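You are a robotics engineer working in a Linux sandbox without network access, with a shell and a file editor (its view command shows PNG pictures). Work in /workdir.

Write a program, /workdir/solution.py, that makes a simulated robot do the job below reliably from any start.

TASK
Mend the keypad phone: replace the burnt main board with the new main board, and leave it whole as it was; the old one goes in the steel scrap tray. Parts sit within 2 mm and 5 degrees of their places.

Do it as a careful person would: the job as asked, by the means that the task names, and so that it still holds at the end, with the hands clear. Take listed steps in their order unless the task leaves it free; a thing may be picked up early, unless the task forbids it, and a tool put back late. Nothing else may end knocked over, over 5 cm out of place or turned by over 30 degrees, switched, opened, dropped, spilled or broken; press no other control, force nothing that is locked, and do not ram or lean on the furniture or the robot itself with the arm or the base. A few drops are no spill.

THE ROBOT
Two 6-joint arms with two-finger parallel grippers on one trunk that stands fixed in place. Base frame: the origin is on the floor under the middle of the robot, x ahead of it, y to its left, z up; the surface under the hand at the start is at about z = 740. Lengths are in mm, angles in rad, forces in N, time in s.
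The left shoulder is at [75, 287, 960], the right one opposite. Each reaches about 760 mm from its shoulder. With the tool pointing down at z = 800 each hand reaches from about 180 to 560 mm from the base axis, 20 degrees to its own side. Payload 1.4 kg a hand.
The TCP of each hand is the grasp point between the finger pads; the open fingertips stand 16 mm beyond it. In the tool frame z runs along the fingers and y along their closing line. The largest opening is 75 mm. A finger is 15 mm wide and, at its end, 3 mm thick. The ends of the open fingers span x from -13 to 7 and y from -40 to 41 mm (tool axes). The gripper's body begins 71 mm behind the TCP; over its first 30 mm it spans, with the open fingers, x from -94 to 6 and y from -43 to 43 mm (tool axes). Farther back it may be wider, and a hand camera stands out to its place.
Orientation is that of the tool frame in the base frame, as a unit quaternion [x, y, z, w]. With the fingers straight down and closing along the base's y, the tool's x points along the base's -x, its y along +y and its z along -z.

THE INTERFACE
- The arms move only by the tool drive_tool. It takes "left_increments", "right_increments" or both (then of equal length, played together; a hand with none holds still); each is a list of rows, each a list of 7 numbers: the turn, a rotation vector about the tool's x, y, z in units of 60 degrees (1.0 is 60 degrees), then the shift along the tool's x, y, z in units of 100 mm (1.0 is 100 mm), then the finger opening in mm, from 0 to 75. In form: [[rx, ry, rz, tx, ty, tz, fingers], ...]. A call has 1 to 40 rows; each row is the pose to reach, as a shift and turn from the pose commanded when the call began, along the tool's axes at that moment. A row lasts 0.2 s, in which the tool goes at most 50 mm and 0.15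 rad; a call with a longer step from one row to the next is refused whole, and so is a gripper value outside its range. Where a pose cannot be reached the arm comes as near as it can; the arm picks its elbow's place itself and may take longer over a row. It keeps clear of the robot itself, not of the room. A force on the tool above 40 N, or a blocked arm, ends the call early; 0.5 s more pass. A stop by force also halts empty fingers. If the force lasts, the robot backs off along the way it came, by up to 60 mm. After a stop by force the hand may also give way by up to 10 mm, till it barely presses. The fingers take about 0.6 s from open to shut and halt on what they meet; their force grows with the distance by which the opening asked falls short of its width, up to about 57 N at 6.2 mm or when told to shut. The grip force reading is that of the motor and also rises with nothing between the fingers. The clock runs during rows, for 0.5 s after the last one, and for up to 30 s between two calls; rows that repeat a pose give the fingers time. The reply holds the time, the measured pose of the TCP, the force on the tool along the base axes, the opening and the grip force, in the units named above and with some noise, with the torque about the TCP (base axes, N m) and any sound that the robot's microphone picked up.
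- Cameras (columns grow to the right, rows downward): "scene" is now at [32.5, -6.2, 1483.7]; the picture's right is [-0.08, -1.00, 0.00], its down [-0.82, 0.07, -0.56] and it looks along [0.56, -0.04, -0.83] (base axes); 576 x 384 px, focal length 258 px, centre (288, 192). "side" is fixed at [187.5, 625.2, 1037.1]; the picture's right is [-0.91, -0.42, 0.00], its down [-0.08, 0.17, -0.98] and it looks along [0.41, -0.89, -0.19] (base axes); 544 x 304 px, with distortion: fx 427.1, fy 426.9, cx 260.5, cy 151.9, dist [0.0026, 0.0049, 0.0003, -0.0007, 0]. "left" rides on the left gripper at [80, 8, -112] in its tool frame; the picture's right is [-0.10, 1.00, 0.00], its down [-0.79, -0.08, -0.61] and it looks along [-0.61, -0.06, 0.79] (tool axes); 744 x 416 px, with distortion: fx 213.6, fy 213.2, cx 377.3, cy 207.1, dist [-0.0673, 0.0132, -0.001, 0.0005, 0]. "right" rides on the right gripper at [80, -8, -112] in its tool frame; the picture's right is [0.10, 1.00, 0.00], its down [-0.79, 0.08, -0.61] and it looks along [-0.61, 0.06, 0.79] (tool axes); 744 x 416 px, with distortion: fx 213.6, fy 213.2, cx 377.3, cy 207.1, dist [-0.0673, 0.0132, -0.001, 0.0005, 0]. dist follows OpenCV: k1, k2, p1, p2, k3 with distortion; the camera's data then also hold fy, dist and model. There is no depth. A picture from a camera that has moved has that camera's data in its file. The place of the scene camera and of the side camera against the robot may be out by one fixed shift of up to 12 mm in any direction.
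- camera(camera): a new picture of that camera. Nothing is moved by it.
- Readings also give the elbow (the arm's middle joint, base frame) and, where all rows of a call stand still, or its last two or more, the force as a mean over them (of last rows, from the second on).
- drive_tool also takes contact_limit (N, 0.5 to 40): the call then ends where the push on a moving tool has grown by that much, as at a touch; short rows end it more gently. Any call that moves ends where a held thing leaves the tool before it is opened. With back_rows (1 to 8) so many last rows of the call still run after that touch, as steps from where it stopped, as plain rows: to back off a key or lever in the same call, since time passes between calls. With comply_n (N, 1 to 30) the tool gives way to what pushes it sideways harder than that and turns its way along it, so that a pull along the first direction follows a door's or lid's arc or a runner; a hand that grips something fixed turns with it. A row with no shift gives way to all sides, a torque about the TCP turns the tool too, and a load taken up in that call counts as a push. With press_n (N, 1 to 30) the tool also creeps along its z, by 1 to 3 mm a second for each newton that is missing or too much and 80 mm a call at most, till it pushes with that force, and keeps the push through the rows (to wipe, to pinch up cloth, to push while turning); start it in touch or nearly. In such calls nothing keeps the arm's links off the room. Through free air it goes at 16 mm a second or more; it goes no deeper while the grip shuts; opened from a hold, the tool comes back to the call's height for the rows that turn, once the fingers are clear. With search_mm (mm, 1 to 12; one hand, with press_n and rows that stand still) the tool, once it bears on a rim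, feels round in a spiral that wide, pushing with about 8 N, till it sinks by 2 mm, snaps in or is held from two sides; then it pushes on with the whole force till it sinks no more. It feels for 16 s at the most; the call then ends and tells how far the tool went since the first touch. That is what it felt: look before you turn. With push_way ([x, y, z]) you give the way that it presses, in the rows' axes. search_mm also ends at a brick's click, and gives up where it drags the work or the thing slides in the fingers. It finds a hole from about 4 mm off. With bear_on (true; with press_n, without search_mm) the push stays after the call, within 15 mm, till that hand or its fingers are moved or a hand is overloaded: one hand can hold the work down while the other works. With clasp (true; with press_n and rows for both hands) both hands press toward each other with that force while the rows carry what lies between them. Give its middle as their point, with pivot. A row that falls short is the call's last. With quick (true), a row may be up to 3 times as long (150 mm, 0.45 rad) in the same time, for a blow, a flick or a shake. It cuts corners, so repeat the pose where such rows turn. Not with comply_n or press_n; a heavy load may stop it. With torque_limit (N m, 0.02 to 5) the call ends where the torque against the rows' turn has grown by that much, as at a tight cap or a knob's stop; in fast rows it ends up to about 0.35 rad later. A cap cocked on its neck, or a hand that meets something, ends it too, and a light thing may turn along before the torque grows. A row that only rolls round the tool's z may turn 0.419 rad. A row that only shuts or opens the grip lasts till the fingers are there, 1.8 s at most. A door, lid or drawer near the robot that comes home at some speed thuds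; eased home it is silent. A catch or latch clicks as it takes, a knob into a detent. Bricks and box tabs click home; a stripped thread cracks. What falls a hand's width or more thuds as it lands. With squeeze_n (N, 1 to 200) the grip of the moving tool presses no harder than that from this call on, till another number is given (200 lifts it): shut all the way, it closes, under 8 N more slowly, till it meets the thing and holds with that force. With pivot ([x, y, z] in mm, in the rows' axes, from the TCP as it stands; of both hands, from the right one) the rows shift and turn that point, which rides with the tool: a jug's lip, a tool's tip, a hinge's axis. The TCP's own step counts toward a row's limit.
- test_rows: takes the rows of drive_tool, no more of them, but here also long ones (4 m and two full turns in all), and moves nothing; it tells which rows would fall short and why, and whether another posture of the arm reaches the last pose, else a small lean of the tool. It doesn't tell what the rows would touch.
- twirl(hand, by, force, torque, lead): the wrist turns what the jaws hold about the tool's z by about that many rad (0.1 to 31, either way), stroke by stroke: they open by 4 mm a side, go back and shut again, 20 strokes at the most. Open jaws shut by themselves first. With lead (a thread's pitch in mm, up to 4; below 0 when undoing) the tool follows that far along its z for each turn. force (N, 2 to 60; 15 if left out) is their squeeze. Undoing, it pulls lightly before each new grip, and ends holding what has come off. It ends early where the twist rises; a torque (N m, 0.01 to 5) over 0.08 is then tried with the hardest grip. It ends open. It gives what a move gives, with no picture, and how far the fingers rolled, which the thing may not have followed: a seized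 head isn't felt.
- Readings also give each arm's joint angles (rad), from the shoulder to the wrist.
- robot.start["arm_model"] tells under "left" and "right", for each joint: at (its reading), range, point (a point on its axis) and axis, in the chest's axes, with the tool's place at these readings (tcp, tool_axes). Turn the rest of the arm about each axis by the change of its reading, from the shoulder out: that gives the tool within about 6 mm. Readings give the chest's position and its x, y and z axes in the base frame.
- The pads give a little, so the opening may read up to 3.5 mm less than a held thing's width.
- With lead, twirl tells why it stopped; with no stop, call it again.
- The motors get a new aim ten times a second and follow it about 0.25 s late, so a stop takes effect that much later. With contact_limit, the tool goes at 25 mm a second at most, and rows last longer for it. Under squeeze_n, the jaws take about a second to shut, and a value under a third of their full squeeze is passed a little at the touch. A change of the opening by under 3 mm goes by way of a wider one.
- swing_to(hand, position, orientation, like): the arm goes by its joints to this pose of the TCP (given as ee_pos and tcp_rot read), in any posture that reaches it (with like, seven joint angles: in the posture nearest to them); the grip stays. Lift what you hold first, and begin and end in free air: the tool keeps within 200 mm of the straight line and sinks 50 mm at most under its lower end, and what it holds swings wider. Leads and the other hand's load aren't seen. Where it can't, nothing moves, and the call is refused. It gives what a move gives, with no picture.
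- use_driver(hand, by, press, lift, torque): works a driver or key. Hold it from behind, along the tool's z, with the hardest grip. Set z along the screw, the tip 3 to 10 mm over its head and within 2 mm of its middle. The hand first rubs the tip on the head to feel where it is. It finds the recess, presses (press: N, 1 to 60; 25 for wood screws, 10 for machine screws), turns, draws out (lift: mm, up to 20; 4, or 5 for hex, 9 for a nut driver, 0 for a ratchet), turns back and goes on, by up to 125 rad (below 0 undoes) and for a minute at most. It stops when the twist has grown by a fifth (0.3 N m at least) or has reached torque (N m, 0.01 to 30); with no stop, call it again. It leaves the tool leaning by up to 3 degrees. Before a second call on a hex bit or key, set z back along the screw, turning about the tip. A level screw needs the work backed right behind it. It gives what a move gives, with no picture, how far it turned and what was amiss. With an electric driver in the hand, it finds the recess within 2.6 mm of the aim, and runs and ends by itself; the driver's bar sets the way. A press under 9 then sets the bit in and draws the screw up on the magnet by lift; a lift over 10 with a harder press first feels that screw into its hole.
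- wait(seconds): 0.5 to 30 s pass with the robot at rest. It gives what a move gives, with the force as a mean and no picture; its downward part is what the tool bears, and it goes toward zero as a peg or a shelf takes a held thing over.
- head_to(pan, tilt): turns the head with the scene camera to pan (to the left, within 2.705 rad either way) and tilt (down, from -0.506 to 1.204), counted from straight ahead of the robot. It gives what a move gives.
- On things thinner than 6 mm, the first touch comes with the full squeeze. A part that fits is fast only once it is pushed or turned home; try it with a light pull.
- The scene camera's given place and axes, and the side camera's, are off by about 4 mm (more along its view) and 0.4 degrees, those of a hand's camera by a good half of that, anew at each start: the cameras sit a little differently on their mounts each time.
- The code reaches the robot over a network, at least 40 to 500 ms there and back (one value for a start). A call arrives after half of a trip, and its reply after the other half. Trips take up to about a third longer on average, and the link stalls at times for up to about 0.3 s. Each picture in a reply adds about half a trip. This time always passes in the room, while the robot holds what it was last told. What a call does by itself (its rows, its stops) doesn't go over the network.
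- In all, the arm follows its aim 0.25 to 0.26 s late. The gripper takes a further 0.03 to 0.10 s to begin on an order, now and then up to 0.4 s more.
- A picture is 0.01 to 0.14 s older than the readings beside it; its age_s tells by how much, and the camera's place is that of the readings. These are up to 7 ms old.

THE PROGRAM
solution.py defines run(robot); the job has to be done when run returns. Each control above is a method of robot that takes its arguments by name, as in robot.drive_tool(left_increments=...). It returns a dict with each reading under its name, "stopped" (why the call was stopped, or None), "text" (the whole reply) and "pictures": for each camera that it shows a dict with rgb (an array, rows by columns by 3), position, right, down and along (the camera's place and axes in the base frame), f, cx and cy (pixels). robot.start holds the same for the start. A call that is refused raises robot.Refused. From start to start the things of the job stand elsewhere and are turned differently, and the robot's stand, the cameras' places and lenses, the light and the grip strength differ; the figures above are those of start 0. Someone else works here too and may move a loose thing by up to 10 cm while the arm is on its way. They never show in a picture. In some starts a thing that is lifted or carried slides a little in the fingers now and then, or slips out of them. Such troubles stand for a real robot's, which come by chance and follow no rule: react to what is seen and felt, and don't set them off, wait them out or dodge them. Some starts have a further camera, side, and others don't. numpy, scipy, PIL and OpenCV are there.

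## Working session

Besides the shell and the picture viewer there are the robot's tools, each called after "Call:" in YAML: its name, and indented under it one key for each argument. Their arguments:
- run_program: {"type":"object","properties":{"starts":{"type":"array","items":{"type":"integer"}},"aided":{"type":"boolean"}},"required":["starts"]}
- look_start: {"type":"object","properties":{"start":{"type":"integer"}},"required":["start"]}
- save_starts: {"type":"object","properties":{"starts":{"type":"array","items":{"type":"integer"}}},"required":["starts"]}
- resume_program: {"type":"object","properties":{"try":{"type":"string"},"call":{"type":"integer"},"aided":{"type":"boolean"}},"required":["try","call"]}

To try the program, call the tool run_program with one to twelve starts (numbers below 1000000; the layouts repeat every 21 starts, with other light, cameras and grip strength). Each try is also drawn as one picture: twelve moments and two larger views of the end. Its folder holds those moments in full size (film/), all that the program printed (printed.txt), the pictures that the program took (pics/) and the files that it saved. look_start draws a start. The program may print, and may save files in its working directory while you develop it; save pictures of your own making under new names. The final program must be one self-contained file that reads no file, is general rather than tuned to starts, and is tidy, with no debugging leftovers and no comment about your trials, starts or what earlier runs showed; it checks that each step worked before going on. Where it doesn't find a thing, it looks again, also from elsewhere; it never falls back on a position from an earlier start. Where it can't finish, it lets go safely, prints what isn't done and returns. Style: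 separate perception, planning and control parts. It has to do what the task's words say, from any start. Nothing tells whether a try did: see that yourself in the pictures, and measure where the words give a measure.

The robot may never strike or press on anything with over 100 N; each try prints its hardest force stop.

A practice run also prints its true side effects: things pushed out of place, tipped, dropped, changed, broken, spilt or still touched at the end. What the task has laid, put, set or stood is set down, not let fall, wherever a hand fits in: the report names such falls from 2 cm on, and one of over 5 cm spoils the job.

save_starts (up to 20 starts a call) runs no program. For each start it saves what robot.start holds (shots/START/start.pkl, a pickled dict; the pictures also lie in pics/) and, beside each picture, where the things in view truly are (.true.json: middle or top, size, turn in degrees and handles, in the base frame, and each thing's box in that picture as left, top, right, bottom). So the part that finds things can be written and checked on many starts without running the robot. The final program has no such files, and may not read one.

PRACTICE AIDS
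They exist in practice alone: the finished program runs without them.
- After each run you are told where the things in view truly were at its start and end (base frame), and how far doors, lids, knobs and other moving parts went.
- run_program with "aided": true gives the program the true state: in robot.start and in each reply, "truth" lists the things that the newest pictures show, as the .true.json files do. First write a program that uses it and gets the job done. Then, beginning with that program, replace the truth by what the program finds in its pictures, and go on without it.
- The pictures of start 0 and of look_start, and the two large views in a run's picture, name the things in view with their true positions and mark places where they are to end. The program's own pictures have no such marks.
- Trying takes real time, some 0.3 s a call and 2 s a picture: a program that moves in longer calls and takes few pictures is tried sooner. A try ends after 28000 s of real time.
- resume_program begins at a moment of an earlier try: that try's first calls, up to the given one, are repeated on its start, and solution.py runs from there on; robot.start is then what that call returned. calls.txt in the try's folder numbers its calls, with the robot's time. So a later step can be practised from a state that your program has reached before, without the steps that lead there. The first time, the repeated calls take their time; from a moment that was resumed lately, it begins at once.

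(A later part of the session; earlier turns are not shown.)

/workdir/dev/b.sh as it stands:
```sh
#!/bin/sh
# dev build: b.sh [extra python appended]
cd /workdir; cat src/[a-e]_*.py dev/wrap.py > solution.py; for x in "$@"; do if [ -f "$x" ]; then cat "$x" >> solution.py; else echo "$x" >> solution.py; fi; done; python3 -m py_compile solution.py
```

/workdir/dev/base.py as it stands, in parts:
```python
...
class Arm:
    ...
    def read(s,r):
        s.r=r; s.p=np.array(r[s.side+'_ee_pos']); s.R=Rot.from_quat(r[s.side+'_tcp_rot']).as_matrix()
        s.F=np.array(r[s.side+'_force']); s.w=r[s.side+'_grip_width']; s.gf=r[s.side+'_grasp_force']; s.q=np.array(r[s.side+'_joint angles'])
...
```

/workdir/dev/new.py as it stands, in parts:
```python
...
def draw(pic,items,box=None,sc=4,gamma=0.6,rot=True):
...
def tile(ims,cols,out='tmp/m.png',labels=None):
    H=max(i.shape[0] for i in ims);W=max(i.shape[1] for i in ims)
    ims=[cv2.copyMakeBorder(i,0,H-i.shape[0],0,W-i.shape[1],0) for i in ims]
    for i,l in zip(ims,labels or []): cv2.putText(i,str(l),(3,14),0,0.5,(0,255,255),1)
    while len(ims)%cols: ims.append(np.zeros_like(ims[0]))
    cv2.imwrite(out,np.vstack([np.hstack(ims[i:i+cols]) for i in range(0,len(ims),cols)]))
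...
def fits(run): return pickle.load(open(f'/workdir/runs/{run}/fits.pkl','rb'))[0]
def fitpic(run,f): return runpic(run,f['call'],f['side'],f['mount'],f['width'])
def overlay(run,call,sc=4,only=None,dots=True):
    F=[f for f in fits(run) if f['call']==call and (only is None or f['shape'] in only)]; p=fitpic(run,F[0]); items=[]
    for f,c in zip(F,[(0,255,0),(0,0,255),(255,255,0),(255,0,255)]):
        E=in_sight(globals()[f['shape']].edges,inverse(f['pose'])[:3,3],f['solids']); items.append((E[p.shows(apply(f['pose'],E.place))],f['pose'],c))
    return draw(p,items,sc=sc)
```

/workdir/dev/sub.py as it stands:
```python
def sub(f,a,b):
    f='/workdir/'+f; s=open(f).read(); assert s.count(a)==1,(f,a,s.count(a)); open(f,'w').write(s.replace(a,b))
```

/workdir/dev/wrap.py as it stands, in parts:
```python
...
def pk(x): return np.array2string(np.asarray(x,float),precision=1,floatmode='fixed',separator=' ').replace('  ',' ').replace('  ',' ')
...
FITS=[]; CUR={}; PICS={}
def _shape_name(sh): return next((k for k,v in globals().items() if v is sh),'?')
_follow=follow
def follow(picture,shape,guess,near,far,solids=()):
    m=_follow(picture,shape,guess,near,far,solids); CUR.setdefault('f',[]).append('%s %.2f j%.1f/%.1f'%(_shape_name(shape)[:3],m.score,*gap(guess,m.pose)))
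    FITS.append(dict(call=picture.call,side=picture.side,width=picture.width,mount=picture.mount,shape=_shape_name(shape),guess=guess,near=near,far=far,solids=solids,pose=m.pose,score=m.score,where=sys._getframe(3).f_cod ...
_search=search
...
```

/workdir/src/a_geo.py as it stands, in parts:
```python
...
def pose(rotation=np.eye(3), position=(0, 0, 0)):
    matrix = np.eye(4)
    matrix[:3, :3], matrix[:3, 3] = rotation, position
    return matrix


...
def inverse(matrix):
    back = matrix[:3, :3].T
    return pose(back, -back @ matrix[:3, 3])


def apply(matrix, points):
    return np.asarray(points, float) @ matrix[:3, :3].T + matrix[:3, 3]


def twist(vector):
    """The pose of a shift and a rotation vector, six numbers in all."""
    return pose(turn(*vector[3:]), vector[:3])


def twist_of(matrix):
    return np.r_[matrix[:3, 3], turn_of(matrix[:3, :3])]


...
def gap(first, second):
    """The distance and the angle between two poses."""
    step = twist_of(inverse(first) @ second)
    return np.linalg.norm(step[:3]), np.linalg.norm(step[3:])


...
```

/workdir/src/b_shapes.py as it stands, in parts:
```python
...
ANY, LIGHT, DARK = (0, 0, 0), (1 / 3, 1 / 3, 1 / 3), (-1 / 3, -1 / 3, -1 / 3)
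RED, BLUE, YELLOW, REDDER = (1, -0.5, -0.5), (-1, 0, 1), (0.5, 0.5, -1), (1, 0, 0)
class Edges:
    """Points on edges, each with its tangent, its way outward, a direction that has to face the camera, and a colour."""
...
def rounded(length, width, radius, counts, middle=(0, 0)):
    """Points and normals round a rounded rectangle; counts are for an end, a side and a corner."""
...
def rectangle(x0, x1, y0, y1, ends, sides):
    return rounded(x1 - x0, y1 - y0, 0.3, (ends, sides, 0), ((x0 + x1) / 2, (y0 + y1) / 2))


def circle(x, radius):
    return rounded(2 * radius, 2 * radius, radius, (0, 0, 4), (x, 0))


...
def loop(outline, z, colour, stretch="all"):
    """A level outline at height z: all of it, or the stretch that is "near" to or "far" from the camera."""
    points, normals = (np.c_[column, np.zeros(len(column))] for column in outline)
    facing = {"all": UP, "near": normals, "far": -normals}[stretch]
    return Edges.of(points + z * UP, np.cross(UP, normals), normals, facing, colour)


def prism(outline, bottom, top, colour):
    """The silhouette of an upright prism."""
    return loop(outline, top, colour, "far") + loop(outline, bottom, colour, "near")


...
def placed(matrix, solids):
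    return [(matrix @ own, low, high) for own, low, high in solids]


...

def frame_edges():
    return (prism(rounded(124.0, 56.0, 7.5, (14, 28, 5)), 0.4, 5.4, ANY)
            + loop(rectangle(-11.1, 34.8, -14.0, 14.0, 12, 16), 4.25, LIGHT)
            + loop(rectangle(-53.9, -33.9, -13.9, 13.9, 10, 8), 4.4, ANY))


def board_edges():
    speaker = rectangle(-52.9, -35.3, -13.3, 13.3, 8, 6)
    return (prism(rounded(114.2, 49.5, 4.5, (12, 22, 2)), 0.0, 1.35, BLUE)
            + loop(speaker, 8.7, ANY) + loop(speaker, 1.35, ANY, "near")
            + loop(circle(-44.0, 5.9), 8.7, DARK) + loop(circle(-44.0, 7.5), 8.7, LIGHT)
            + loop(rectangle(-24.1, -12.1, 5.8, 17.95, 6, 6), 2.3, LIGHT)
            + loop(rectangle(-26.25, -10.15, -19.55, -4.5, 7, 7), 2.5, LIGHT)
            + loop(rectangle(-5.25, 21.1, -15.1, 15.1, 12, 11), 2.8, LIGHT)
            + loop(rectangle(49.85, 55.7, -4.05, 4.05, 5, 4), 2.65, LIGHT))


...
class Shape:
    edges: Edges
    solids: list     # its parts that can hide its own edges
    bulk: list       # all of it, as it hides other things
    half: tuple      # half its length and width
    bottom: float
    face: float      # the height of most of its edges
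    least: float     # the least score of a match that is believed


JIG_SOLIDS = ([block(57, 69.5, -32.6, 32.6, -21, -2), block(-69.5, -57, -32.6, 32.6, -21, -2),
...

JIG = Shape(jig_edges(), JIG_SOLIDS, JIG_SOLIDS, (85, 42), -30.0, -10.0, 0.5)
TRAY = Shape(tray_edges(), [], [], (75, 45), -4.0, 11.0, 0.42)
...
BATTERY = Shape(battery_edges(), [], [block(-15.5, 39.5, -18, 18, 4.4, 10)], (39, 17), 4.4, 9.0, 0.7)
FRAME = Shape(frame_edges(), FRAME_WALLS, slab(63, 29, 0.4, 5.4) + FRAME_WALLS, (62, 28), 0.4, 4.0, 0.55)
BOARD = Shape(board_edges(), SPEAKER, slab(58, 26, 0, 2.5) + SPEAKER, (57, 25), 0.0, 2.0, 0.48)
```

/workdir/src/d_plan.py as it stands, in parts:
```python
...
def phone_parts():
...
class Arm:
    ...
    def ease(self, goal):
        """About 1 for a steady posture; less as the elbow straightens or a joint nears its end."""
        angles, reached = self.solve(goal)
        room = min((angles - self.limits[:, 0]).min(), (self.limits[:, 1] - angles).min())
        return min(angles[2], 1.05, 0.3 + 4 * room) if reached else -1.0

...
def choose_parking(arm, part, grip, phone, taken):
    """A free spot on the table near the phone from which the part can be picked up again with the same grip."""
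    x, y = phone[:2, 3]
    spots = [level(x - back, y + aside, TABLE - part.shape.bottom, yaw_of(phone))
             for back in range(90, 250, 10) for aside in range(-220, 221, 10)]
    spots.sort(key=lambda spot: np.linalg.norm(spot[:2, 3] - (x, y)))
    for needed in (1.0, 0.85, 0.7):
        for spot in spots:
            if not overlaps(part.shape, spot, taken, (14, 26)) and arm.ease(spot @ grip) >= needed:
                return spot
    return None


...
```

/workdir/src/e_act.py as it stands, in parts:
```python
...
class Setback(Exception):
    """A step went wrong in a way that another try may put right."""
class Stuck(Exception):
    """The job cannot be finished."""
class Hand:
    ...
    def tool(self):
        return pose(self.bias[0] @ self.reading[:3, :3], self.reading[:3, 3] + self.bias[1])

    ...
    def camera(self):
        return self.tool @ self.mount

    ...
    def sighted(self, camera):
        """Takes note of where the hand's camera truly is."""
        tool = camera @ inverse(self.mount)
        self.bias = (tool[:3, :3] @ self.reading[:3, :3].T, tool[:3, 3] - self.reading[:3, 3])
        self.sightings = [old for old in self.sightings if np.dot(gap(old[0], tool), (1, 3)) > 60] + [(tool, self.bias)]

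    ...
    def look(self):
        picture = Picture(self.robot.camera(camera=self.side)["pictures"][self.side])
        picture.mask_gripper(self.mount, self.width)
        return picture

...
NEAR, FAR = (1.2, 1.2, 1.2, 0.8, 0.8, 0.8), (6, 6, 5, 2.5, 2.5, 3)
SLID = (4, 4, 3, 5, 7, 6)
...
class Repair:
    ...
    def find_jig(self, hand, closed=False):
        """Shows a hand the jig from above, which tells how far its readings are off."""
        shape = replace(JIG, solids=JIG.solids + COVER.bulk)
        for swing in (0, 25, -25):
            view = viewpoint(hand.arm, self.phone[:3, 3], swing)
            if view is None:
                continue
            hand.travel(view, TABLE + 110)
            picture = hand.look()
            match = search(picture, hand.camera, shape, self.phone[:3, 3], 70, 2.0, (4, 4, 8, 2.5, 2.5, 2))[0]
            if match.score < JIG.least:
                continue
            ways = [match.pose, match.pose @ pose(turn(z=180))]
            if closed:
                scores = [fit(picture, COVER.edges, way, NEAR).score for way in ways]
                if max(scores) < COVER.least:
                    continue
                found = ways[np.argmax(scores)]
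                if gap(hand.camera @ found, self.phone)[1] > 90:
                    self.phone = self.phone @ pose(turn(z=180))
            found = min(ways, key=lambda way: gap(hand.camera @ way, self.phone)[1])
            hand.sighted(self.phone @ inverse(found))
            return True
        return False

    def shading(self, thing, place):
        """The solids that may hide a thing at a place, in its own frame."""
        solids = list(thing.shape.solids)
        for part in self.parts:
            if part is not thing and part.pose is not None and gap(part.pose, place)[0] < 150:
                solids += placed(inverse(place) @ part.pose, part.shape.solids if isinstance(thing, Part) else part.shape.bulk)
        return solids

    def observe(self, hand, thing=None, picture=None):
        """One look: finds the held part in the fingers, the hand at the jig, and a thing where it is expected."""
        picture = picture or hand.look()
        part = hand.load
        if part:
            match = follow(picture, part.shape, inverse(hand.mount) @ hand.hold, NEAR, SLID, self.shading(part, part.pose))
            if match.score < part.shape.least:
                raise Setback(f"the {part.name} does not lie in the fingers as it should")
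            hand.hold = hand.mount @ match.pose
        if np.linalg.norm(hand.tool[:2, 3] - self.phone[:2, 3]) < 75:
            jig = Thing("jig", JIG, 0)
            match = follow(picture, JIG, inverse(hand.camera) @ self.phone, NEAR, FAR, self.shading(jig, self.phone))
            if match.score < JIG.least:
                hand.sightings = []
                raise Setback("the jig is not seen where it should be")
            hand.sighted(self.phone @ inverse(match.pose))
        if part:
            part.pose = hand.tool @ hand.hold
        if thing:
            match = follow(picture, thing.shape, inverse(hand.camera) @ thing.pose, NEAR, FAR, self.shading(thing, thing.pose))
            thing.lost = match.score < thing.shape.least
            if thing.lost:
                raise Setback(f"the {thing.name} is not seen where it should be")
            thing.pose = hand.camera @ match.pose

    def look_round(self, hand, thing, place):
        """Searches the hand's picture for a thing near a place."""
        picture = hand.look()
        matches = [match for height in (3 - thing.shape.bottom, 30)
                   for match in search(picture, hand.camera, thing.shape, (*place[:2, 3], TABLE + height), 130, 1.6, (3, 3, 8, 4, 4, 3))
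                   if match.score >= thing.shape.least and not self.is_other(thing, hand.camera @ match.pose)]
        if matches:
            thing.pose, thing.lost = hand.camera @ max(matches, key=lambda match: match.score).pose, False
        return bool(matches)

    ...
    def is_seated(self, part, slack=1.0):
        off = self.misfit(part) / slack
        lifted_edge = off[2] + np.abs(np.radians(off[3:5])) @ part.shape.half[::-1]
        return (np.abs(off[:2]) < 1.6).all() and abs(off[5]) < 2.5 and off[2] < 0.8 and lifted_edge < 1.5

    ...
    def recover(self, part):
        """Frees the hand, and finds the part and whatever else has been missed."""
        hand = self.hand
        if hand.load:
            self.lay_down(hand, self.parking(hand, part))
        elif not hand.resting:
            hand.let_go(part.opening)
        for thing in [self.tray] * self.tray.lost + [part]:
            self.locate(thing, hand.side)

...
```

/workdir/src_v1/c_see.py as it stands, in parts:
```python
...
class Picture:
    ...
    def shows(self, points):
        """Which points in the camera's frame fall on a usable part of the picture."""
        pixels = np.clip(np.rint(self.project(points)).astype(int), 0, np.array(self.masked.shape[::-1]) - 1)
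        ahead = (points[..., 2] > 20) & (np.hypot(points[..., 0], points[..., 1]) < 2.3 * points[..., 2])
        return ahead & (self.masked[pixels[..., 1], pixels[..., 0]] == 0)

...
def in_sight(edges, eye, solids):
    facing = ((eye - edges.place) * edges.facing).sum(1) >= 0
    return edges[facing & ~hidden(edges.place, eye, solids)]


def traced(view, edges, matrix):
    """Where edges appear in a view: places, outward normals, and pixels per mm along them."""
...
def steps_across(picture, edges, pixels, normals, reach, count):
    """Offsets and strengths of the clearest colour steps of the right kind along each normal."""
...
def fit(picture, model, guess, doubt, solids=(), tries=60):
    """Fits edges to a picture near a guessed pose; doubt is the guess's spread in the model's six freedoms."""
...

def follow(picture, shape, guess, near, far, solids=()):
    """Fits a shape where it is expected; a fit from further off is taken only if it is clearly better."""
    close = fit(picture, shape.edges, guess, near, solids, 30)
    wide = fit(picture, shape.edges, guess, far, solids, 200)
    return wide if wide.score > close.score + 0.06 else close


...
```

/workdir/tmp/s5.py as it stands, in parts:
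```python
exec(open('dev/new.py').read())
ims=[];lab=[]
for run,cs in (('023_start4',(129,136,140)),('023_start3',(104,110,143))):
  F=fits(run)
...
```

View /workdir/tmp/m.png

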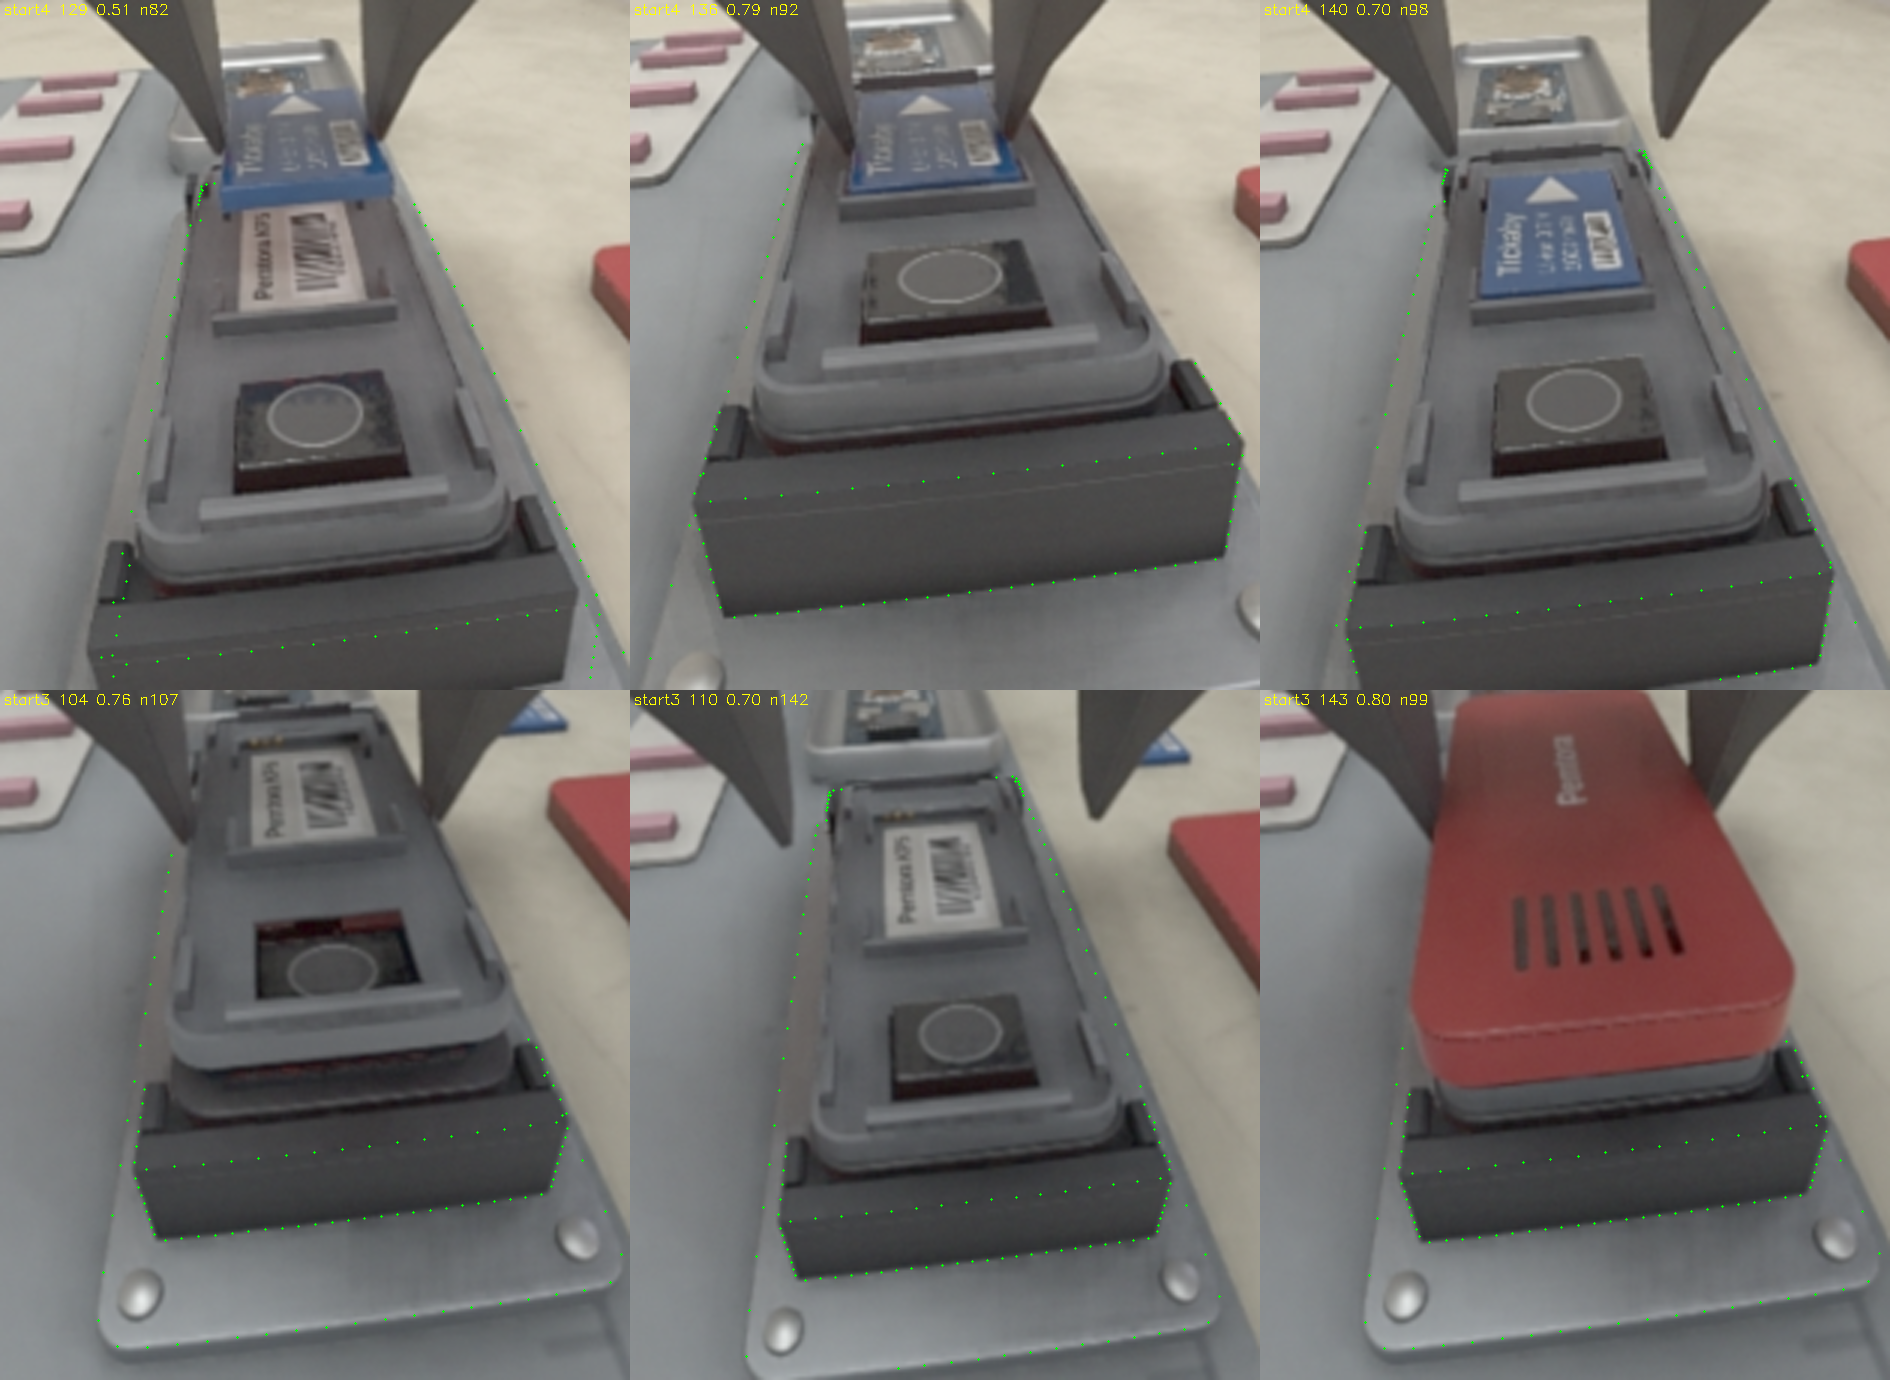

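```bash
cd /workdir
python3 - <<'E'
exec(open('dev/sub.py').read())
f='src/b_shapes.py'
sub(f,'''def frame_edges():
    return (prism(rounded(124.0, 56.0, 7.5, (14, 28, 5)), 0.4, 5.4, ANY)
            + loop(rectangle(-11.1, 34.8, -14.0, 14.0, 12, 16), 4.25, LIGHT)
            + loop(rectangle(-53.9, -33.9, -13.9, 13.9, 10, 8), 4.4, ANY))
''','''def frame_marks():
    """The label in the battery's bay and the speaker's window."""
    return (loop(rectangle(-11.1, 34.8, -14.0, 14.0, 12, 16), 4.25, LIGHT)
            + loop(rectangle(-53.9, -33.9, -13.9, 13.9, 10, 8), 4.4, ANY))


def frame_edges():
    return prism(rounded(124.0, 56.0, 7.5, (14, 28, 5)), 0.4, 5.4, ANY) + frame_marks()
''')
sub(f,"    least: float     # the least score of a match that is believed\n","    least: float     # the least score of a match that is believed\n    marks: Edges = None   # the edges that stand out when it is in its seat, if not all do\n")
sub(f,"0.4, 4.0, 0.55)","0.4, 4.0, 0.55, frame_marks())")
sub(f,"-30.0, -10.0, 0.5)","-30.0, -10.0, 0.55)")
f='src/c_see.py'
sub(f,'''def follow(picture, shape, guess, near, far, solids=()):
    """Fits a shape where it is expected; a fit from further off is taken only if it is clearly better."""
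    close = fit(picture, shape.edges, guess, near, solids, 30)
    wide = fit(picture, shape.edges, guess, far, solids, 200)
''','''def follow(picture, model, guess, near, far, solids=()):
    """Fits edges where they are expected; a fit from further off is taken only if it is clearly better."""
    close = fit(picture, model, guess, near, solids, 30)
    wide = fit(picture, model, guess, far, solids, 200)
''')
f='src/e_act.py'
s=open(f).read(); i=s.index("    def shading(self"); j=s.index("    def look_round(")
s=s[:i]+'''    def shading(self, shape, place, part=None):
        """The solids that may hide a shape at a place, in its own frame; the parts are listed from the top down."""
        solids, above = list(shape.solids), True
        for other in self.parts:
            if other is part:
                above = False
            elif other.pose is not None and gap(other.pose, place)[0] < 150:
                solids += placed(inverse(place) @ other.pose, other.shape.bulk if above else other.shape.solids)
        return solids

    def landmarks(self, hand, doubted):
        """The edges that a hand's camera can see of the jig and of the parts in their seats."""
        eye = apply(inverse(self.phone), hand.camera[:3, 3])
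        edges = in_sight(JIG.edges, eye, self.shading(JIG, self.phone))
        for part in self.parts:
            if part.pose is not None and part is not hand.load and (part.snaps or part is not doubted) and self.is_seated(part, 2.0):
                edges += in_sight(part.shape.marks or part.shape.edges, eye, self.shading(part.shape, self.phone, part))
        return edges

    def observe(self, hand, thing=None, picture=None):
        """One look: finds the held part in the fingers, the hand at the phone, and a thing where it is expected."""
        picture = picture or hand.look()
        part = hand.load
        if part:
            match = follow(picture, part.shape.edges, inverse(hand.mount) @ hand.hold, NEAR, SLID, self.shading(part.shape, part.pose, part))
            if match.score < part.shape.least:
                raise Setback(f"the {part.name} does not lie in the fingers as it should")
            hand.hold = hand.mount @ match.pose
        if np.linalg.norm(hand.tool[:2, 3] - self.phone[:2, 3]) < 75:
            match = follow(picture, self.landmarks(hand, thing), inverse(hand.camera) @ self.phone, NEAR, FAR)
            if match.score < JIG.least:
                raise Setback("the phone is not seen where it should be")
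            hand.sighted(self.phone @ inverse(match.pose))
        if part:
            part.pose = hand.tool @ hand.hold
        if thing:
            match = follow(picture, thing.shape.edges, inverse(hand.camera) @ thing.pose, NEAR, FAR, self.shading(thing.shape, thing.pose, thing))
            thing.lost = match.score < thing.shape.least
            if thing.lost:
                raise Setback(f"the {thing.name} is not seen where it should be")
            thing.pose = hand.camera @ match.pose

'''+s[j:]
open(f,'w').write(s)
sub(f,'''        for thing in [self.tray] * self.tray.lost + [part]:
''','''        if not self.find_jig(hand):
            raise Stuck(f"the {hand.side} hand cannot see the jig")
        for thing in [self.tray] * self.tray.lost + [part]:
''')
sub(f,'''            hand.sighted(self.phone @ inverse(found))
''','''            hand.sightings = []
            hand.sighted(self.phone @ inverse(found))
''')
f='dev/wrap.py'
sub(f,"def _shape_name(sh): return next((k for k,v in globals().items() if v is sh),'?')","def _shape_name(sh): return next((k for k,v in globals().items() if isinstance(v,Shape) and (v is sh or v.edges is sh)),'JIG')")
sub(f,"shape=_shape_name(shape),","shape=_shape_name(shape),edges=shape.data if _shape_name(shape)=='JIG' else None,")
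sub('dev/new.py',"in_sight(globals()[f['shape']].edges,","in_sight(globals()[f['shape']].edges if f.get('edges') is None else Edges(f['edges']),")
sub('src/d_plan.py',"min(angles[2], 1.05,","min(angles[2], 0.95,")
sub('src/d_plan.py',"for needed in (1.0, 0.85, 0.7)","for needed in (0.95, 0.85, 0.7)")
E
cat > tmp/anch.py <<'E'
exec(open('dev/new.py').read())
import re as _re
class H: pass
rng=np.random.default_rng(1)
for run in sys.argv[1:]:
    F=fits(run); txt=open(f'runs/{run}/printed.txt').read(); st=[int(x) for x in _re.findall(r'STATE \d+ at call (\d+)',txt)]
    rep=Repair.__new__(Repair); rep.parts=rep.cover,rep.battery,rep.frame,rep.burnt,rep.new=phone_parts(); rep.phone=np.eye(4)
    order=[rep.cover,rep.battery,rep.frame,rep.burnt,rep.new,rep.frame,rep.battery,rep.cover]
    seen_=set()
    for f in F:
        if f['shape']!='JIG': continue
        k=sum(f['call']>c for c in st); part=order[k-1]
        mates=[g for g in F if g['call']==f['call']]; held=mates[0]['shape']!='JIG'
        key=(k,f['where'],held)
        if key in seen_: continue
        seen_.add(key)
        instack={1:[0,1,2,3],2:[1,2,3],3:[2,3],4:[3],5:[],6:[4],7:[4,2],8:[4,2,1]}[k]
        for i,p in enumerate(rep.parts): p.pose=np.eye(4) if i in instack else None
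        pic=fitpic(run,f); h=H(); h.load=None; thing=None
        if held: h.load=part; part.pose=inverse(f['pose'])@mates[0]['pose']
        else: thing=part; part.pose=np.eye(4)
        h.camera=inverse(f['guess']); ref=follow(pic,rep.landmarks(h,thing),f['guess'],NEAR,FAR)
        h.camera=inverse(ref.pose); ref=fit(pic,rep.landmarks(h,thing),ref.pose,NEAR); n=pic.shows(apply(ref.pose,rep.landmarks(h,thing).place)).sum()
        if held: part.pose=inverse(ref.pose)@mates[0]['pose']
        res=[]
        for t in range(8):
            g=ref.pose@twist(rng.normal(size=6)*(4.5,4.5,3.5,1.5,1.5,1.5)); h.camera=inverse(g)
            if held: part.pose=inverse(g)@mates[0]['pose']
            m=follow(pic,rep.landmarks(h,thing),g,NEAR,FAR); res.append((gap(m.pose,ref.pose)[0],m.score))
        res=np.array(res); bad=res[:,0]>1.5
        print(run[4:],f['call'],k,f['where'][:7],'H' if held else ' ','old %.2f new %.2f n%d'%(f['score'],ref.score,n),pk(twist_of(inverse(f['pose'])@ref.pose)),'err %.1f'%np.median(res[:,0]),' '.join('%.0f/%.2f'%tuple(r) for r in res[bad]))
E
python3 tmp/anch.py 023_start2 023_start4 022_start0
```

```text
start2 8 1 inspect   old 0.53 new 0.87 n230 [-19.2   2.5  -0.8   2.1   7.6   1.5] err 0.0 
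start4 8 1 inspect   old 0.77 new 0.91 n264 [-0.1  0.0  0.3 -0.0 -0.1  0.0] err 0.0 
start4 10 1 pick   old 0.82 new 0.89 n268 [-0.0  0.2  0.1  0.2  0.1  0.2] err 0.0 
start4 13 1 lift H old 0.85 new 0.81 n97 [-0.0  0.0  0.1  0.1 -0.0  0.1] err 0.1 
start4 23 2 inspect   old 0.57 new 0.68 n148 [-1.7  1.2 -3.7  0.0 -0.1  0.1] err 0.2 8/0.35
start4 25 2 pick   old 0.82 new 0.74 n162 [ 0.1  0.0 -0.5 -0.0  0.3 -0.0] err 0.2 
start4 31 2 lift H old 0.66 new 0.72 n186 [ 0.0 -0.0 -0.2 -0.2  0.0 -0.1] err 0.1 
start4 41 3 inspect   old 0.79 new 0.78 n246 [ 0.0 -0.0 -0.2 -0.0  0.0 -0.0] err 0.0 
start4 43 3 pick   old 0.84 new 0.78 n243 [ 0.0  0.1 -0.1 -0.1  0.0 -0.0] err 0.0 
start4 46 3 lift H old 0.89 new 0.72 n124 [ 0.0 -0.0  0.0  0.1 -0.1  0.0] err 0.1 4/0.52
start4 59 4 inspect   old 0.87 new 0.87 n167 [ 0.0 -0.0  0.0 -0.0  0.1  0.1] err 0.0 
start4 61 4 pick   old 0.82 new 0.82 n151 [-0.0  0.0 -0.0 -0.0 -0.0 -0.0] err 0.0 
start4 64 4 lift H old 0.85 new 0.85 n151 [ 0.0 -0.0  0.0  0.0  0.0  0.0] err 0.0 
start4 86 5 install H old 0.93 new 0.93 n148 [ 0.0  0.1 -0.1 -0.2  0.0  0.0] err 0.1 
start4 90 5 line_up H old 0.94 new 0.94 n154 [ 0.0 -0.0  0.0 -0.1  0.1  0.0] err 0.0 6/0.71
start4 96 5 install   old 0.95 new 0.95 n160 [ 0.0 -0.0  0.0  0.0  0.0  0.0] err 0.0 
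start4 107 6 install H old 0.87 new 0.69 n147 [ 0.0 -0.0 -0.2 -0.1  0.1 -0.0] err 2.7 6/0.59 6/0.59 5/0.53 6/0.53
start4 109 6 line_up H old 0.82 new 0.72 n122 [-0.0 -0.0  0.1 -0.0 -0.1 -0.0] err 0.2 19/0.28
start4 117 6 install   old 0.80 new 0.79 n252 [ 0.0  0.0 -0.1 -0.1  0.0 -0.0] err 0.0 
start4 129 7 install H old 0.51 new 0.76 n210 [ 0.9  3.5  2.7  0.6 -0.3  0.4] err 0.2 
start4 132 7 line_up H old 0.74 new 0.71 n185 [ 0.1  0.3 -0.3  0.5  0.2  0.4] err 0.2 11/0.34
start4 140 7 install   old 0.70 new 0.70 n175 [ 0.0  0.1 -0.3 -0.2  0.1  0.0] err 1.1 19/0.35 21/0.33
start4 151 8 install H old 0.85 new 0.79 n121 [-0.0  0.0  0.1 -0.2 -0.1 -0.1] err 0.2 
start4 154 8 line_up H old 0.83 new 0.83 n91 [ 0.0  0.0 -0.0  0.1  0.0  0.0] err 0.1 
start4 162 8 install   old 0.80 new 0.92 n253 [-0.0  0.1  0.2 -0.1 -0.1  0.0] err 0.0 
start0 8 1 pick   old 0.99 new 0.99 n264 [ 0.0  0.1  0.2  0.1 -0.0 -0.1] err 0.0 
start0 16 1 lift H old 0.98 new 0.98 n91 [ 0.0  0.0  0.0 -0.0 -0.0  0.0] err 0.0 
start0 26 2 pick   old 0.99 new 0.89 n210 [-0.0  0.0 -0.2 -0.0 -0.1 -0.0] err 0.0 
start0 31 2 lift H old 0.99 new 0.98 n145 [-0.0 -0.0 -0.1  0.0 -0.0  0.0] err 0.0 
start0 41 3 pick   old 0.98 new 0.91 n271 [-0.0 -0.0 -0.1  0.0 -0.0 -0.0] err 0.0 4/0.55
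start0 47 3 lift H old 0.99 new 0.85 n132 [ 0.0 -0.0  0.0  0.1  0.1 -0.0] err 0.2 
start0 57 4 pick   old 0.96 new 0.96 n166 [-0.0 -0.0  0.0 -0.0 -0.0 -0.0] err 0.0 
start0 62 4 lift H old 0.95 new 0.95 n144 [ 0.0 -0.0  0.0  0.0  0.0  0.0] err 0.0 
start0 86 5 install H old 0.90 new 0.90 n156 [-0.0  0.1 -0.1 -0.1 -0.0 -0.0] err 0.1 
start0 88 5 line_up H old 0.87 new 0.87 n142 [-0.0  0.0 -0.0 -0.0 -0.0 -0.0] err 0.0 
start0 94 5 install   old 0.90 new 0.90 n169 [ 0.0 -0.0  0.0  0.0  0.0  0.0] err 0.0 
start0 107 6 install H old 0.98 new 0.81 n121 [-0.0 -0.1 -0.0  0.5 -0.0 -0.1] err 0.1 
start0 109 6 line_up H old 0.93 new 0.81 n114 [ 0.0  0.0  0.0  0.0  0.0 -0.0] err 0.0 
start0 115 6 install   old 0.95 new 0.89 n275 [-0.0 -0.1 -0.2  0.1 -0.0  0.0] err 0.0 3/0.57
start0 127 7 install H old 0.99 new 0.99 n152 [-0.0  0.0 -0.1 -0.0 -0.0 -0.0] err 0.1 
start0 129 7 line_up H old 0.97 new 0.86 n204 [-0.1  0.0 -0.4  0.0 -0.2 -0.0] err 0.1 
start0 135 7 install   old 0.99 new 0.90 n216 [-0.1 -0.0 -0.2 -0.0 -0.1  0.0] err 0.0 17/0.45
start0 146 8 install H old 0.99 new 0.98 n82 [ 0.0  0.1  0.0  0.0 -0.0 -0.1] err 0.0 
start0 148 8 line_up H old 0.95 new 0.95 n95 [ 0.0 -0.0  0.0 -0.0  0.0  0.0] err 0.1 
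start0 163 8 install   old 0.98 new 0.98 n265 [ 0.0  0.0  0.1  0.1 -0.1 -0.1] err 0.0 7/0.47
```

```bash
cd /workdir; python3 - <<'E'
exec(open('dev/sub.py').read())
f='src/b_shapes.py'
sub(f,'''def board_edges():
    speaker = rectangle(-52.9, -35.3, -13.3, 13.3, 8, 6)
    return (prism(rounded(114.2, 49.5, 4.5, (12, 22, 2)), 0.0, 1.35, BLUE)
            + loop(speaker, 8.7, ANY) + loop(speaker, 1.35, ANY, "near")
            + loop(circle(-44.0, 5.9), 8.7, DARK) + loop(circle(-44.0, 7.5), 8.7, LIGHT)
''','''def speaker_edges():
    box = rectangle(-52.9, -35.3, -13.3, 13.3, 8, 6)
    return (loop(box, 8.7, ANY) + loop(box, 1.35, ANY, "near")
            + loop(circle(-44.0, 5.9), 8.7, DARK) + loop(circle(-44.0, 7.5), 8.7, LIGHT))


def board_edges():
    return (prism(rounded(114.2, 49.5, 4.5, (12, 22, 2)), 0.0, 1.35, BLUE) + speaker_edges()
''')
sub(f,"0.0, 2.0, 0.48)","0.0, 2.0, 0.48, speaker_edges())")
f='src/c_see.py'
sub(f,'''    wide = fit(picture, model, guess, far, solids, 200)
''','''    wide = fit(picture, model, guess, far, solids, 200)
    if max(close.score, wide.score) < 0.8:
        for shift in 1.3 * np.r_[np.eye(3), -np.eye(3)] * far[:3]:
            wide = max(wide, fit(picture, model, guess @ pose(position=shift), far, solids), key=lambda match: match.score)
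''')
E
time python3 tmp/anch.py 023_start4 023_start3 022_start1 | cut -c1-130 | awk '{ if ($0 ~ /\/0/ || $0 ~ /new 0.[0-6]/ || $0 ~ / [236] /) print }'
```

```text
start4 23 2 inspect   old 0.57 new 0.68 n148 [-1.7  1.2 -3.7  0.0 -0.1  0.1] err 0.1 
start4 25 2 pick   old 0.82 new 0.74 n162 [ 0.1  0.0 -0.5 -0.0  0.3 -0.0] err 0.1 
start4 31 2 lift H old 0.66 new 0.72 n186 [ 0.0 -0.0 -0.2 -0.2  0.0 -0.1] err 0.1 4/0.56
start4 41 3 inspect   old 0.79 new 0.78 n246 [ 0.0 -0.0 -0.2 -0.0  0.0 -0.0] err 0.0 
start4 43 3 pick   old 0.84 new 0.78 n243 [ 0.0  0.1 -0.1 -0.1  0.0 -0.0] err 0.0 
start4 46 3 lift H old 0.89 new 0.82 n106 [-0.0 -0.0  0.1 -0.0 -0.1  0.0] err 0.1 
start4 107 6 install H old 0.87 new 0.75 n125 [ 0.0 -0.0 -0.1 -0.1  0.0 -0.0] err 0.1 
start4 109 6 line_up H old 0.82 new 0.82 n106 [-0.0 -0.0  0.1 -0.0 -0.1 -0.0] err 0.3 
start4 117 6 install   old 0.80 new 0.79 n252 [ 0.0  0.0 -0.1 -0.1  0.0 -0.0] err 0.0 
start3 24 2 inspect   old 0.54 new 0.62 n163 [-1.3  1.3 -4.2  0.4 -0.4  0.3] err 0.2 5/0.54 2/0.57 5/0.50
start3 26 2 pick   old 0.71 new 0.68 n166 [ 0.1 -0.0 -0.5 -0.3  0.2 -0.1] err 0.3 
start3 31 2 lift H old 0.67 new 0.69 n201 [ 0.0 -0.0 -0.1 -0.3 -0.1 -0.1] err 0.3 4/0.58
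start3 41 3 inspect   old 0.68 new 0.72 n266 [-0.0  0.0  0.1 -0.3 -0.3 -0.1] err 0.0 
start3 44 3 pick   old 0.77 new 0.73 n255 [ 0.0  0.1 -0.1 -0.3 -0.1 -0.0] err 0.0 
start3 47 3 lift H old 0.78 new 0.74 n114 [-0.0 -0.0  0.1 -0.1 -0.1 -0.0] err 0.1 
start3 62 4 lift H old 0.92 new 0.92 n155 [-0.0 -0.0  0.0 -0.0  0.0  0.0] err 0.3 4/0.85
start3 102 6 install H old 0.81 new 0.71 n118 [ 0.0 -0.0 -0.0 -0.1 -0.1 -0.1] err 0.1 5/0.53
start3 104 6 line_up H old 0.76 new 0.76 n107 [-0.0 -0.0  0.1 -0.0 -0.0 -0.0] err 0.1 
start3 110 6 install   old 0.70 new 0.74 n272 [-0.0  0.1  0.1 -0.3 -0.3 -0.1] err 0.0 
start3 121 7 install H old 0.51 new 0.63 n194 [ 0.0  0.1 -0.8 -0.4  0.5 -0.1] err 0.1 
start3 123 7 line_up H old 0.69 new 0.68 n185 [ 0.1 -0.0 -0.4 -0.4  0.1 -0.2] err 0.2 
start3 129 7 install   old 0.62 new 0.64 n189 [ 0.1  0.0 -0.3 -0.5 -0.1 -0.2] err 0.1 
start3 141 8 install H old 0.79 new 0.68 n119 [-0.1 -0.0  0.2 -0.3 -0.3 -0.2] err 0.1 
start3 143 8 line_up H old 0.80 new 0.80 n99 [-0.0 -0.0  0.1 -0.1 -0.1 -0.0] err 0.3 2/0.49
start1 24 2 pick   old 0.72 new 0.65 n151 [-0.0 -0.0 -0.2 -0.0  0.1  0.0] err 0.1 
start1 30 2 lift H old 0.69 new 0.67 n184 [ 0.0  0.2 -0.4 -0.0  0.2  0.2] err 0.0 
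start1 40 3 pick   old 0.71 new 0.71 n226 [ 0.0  0.1 -0.1  0.1 -0.0  0.1] err 0.0 
start1 46 3 lift H old 0.80 new 0.70 n107 [ 0.0 -0.0 -0.1 -0.0 -0.0 -0.0] err 0.3 
start1 105 6 install H old 0.81 new 0.68 n146 [ 0.0 -0.1 -0.0  0.2  0.0  0.0] err 0.2 
start1 107 6 line_up H old 0.82 new 0.82 n100 [ 0.0  0.0 -0.1  0.0  0.0  0.0] err 0.2 
start1 113 6 install   old 0.74 new 0.69 n245 [ 0.0  0.1 -0.0 -0.3 -0.1 -0.1] err 0.0 
start1 127 7 line_up H old 0.75 new 0.68 n164 [ 0.1  0.1 -0.5 -0.5  0.3 -0.1] err 0.2 
start1 133 7 install   old 0.68 new 0.61 n165 [-0.0  0.0 -0.4 -0.3  0.2 -0.1] err 0.2 
start1 146 8 install H old 0.80 new 0.66 n136 [ 0.0  0.1 -0.3 -0.4  0.1 -0.0] err 0.2 
real	3m44.738s
user	3m37.570s
sys	0m0.202s
```

```bash
cd /workdir; python3 - <<'E'
exec(open('dev/sub.py').read())
f='src/e_act.py'
sub(f,"def landmarks(self, hand, doubted):","def landmarks(self, hand):")
sub(f," and (part.snaps or part is not doubted) and"," and")
sub(f,"self.landmarks(hand, thing)","self.landmarks(hand)")
s=open('tmp/anch.py').read().replace('landmarks(h,thing)','landmarks(h)'); open('tmp/anch.py','w').write(s)
s=s[:s.index('        res=[]')].replace("for run in sys.argv[1:]:","ims=[];lab=[]\nfor run in sys.argv[1:2]:").replace("        if key in seen_: continue","        if str(f['call']) not in sys.argv[2:]: continue")
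s+='''        E=rep.landmarks(h); E=E[pic.shows(apply(ref.pose,E.place))]; px,nr,sc=traced(pic,E,ref.pose); o,w=steps_across(pic,E,px,nr,3,3); g=np.minimum(1.5*(w*np.exp(-.5*(o/.5)**2)).max(1),1)
        ims.append(draw(pic,[(E[g>0.6],ref.pose,(0,255,0)),(E[g<=0.6],ref.pose,(0,0,255))],box=(280,0,470,230),sc=4)); lab.append('%d %.2f'%(f['call'],ref.score))
tile(ims,3,labels=lab)
'''
open('tmp/anch2.py','w').write(s)
E
python3 tmp/anch2.py 023_start3 24 123 141
```

```text
(no output)
```

View /workdir/tmp/m.png

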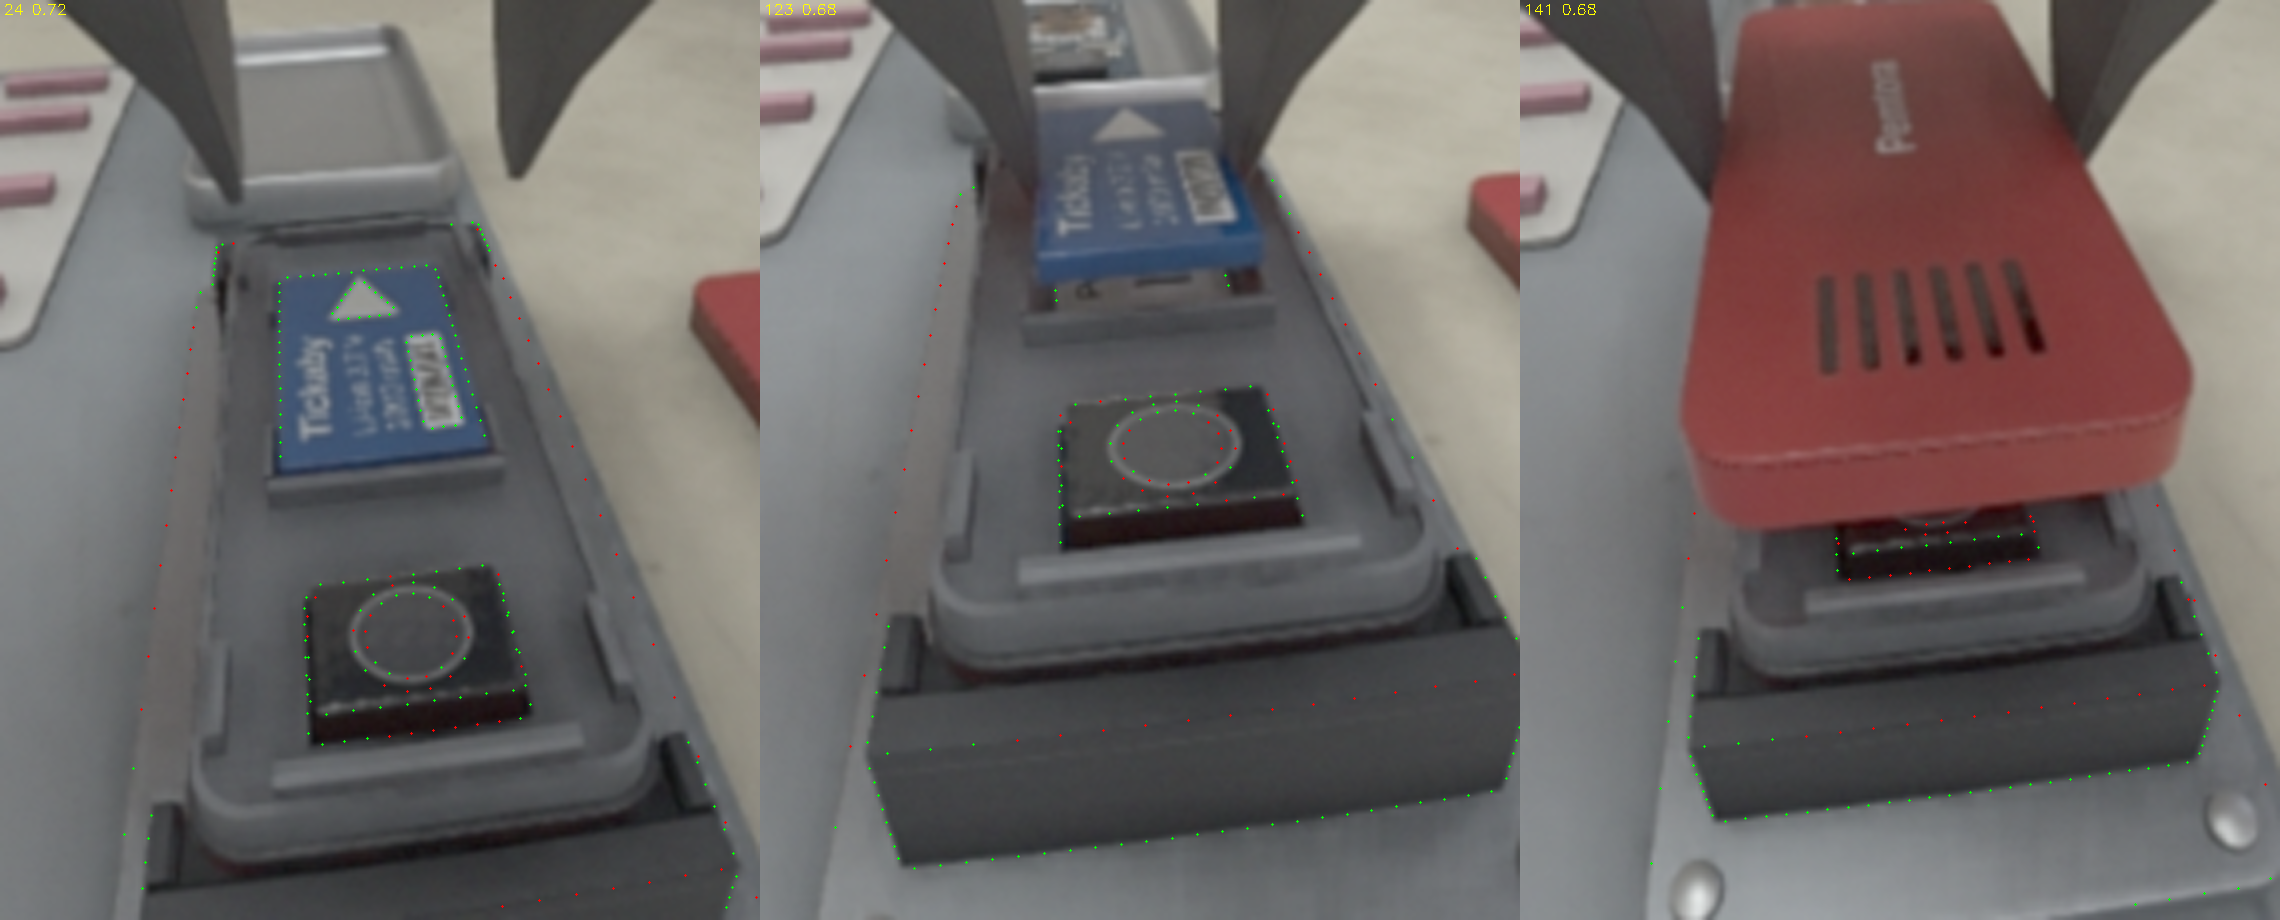

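```bash
cd /workdir; python3 - <<'E'
exec(open('dev/sub.py').read())
sub('src/b_shapes.py',"-30.0, -10.0, 0.55)","-30.0, -10.0, 0.5)")
sub('dev/wrap.py',"NAMES={","""_print=print; LOG=open('log.txt','w')
def print(*a):
    t=' '.join(str(x) for x in a); LOG.write(t+'\\n'); LOG.flush()
    if t.startswith(('Setback','STOPPED','END','Traceback','The ','>')): _print(t)
NAMES={""")
E
dev/b.sh
```

```text
(no output)
```

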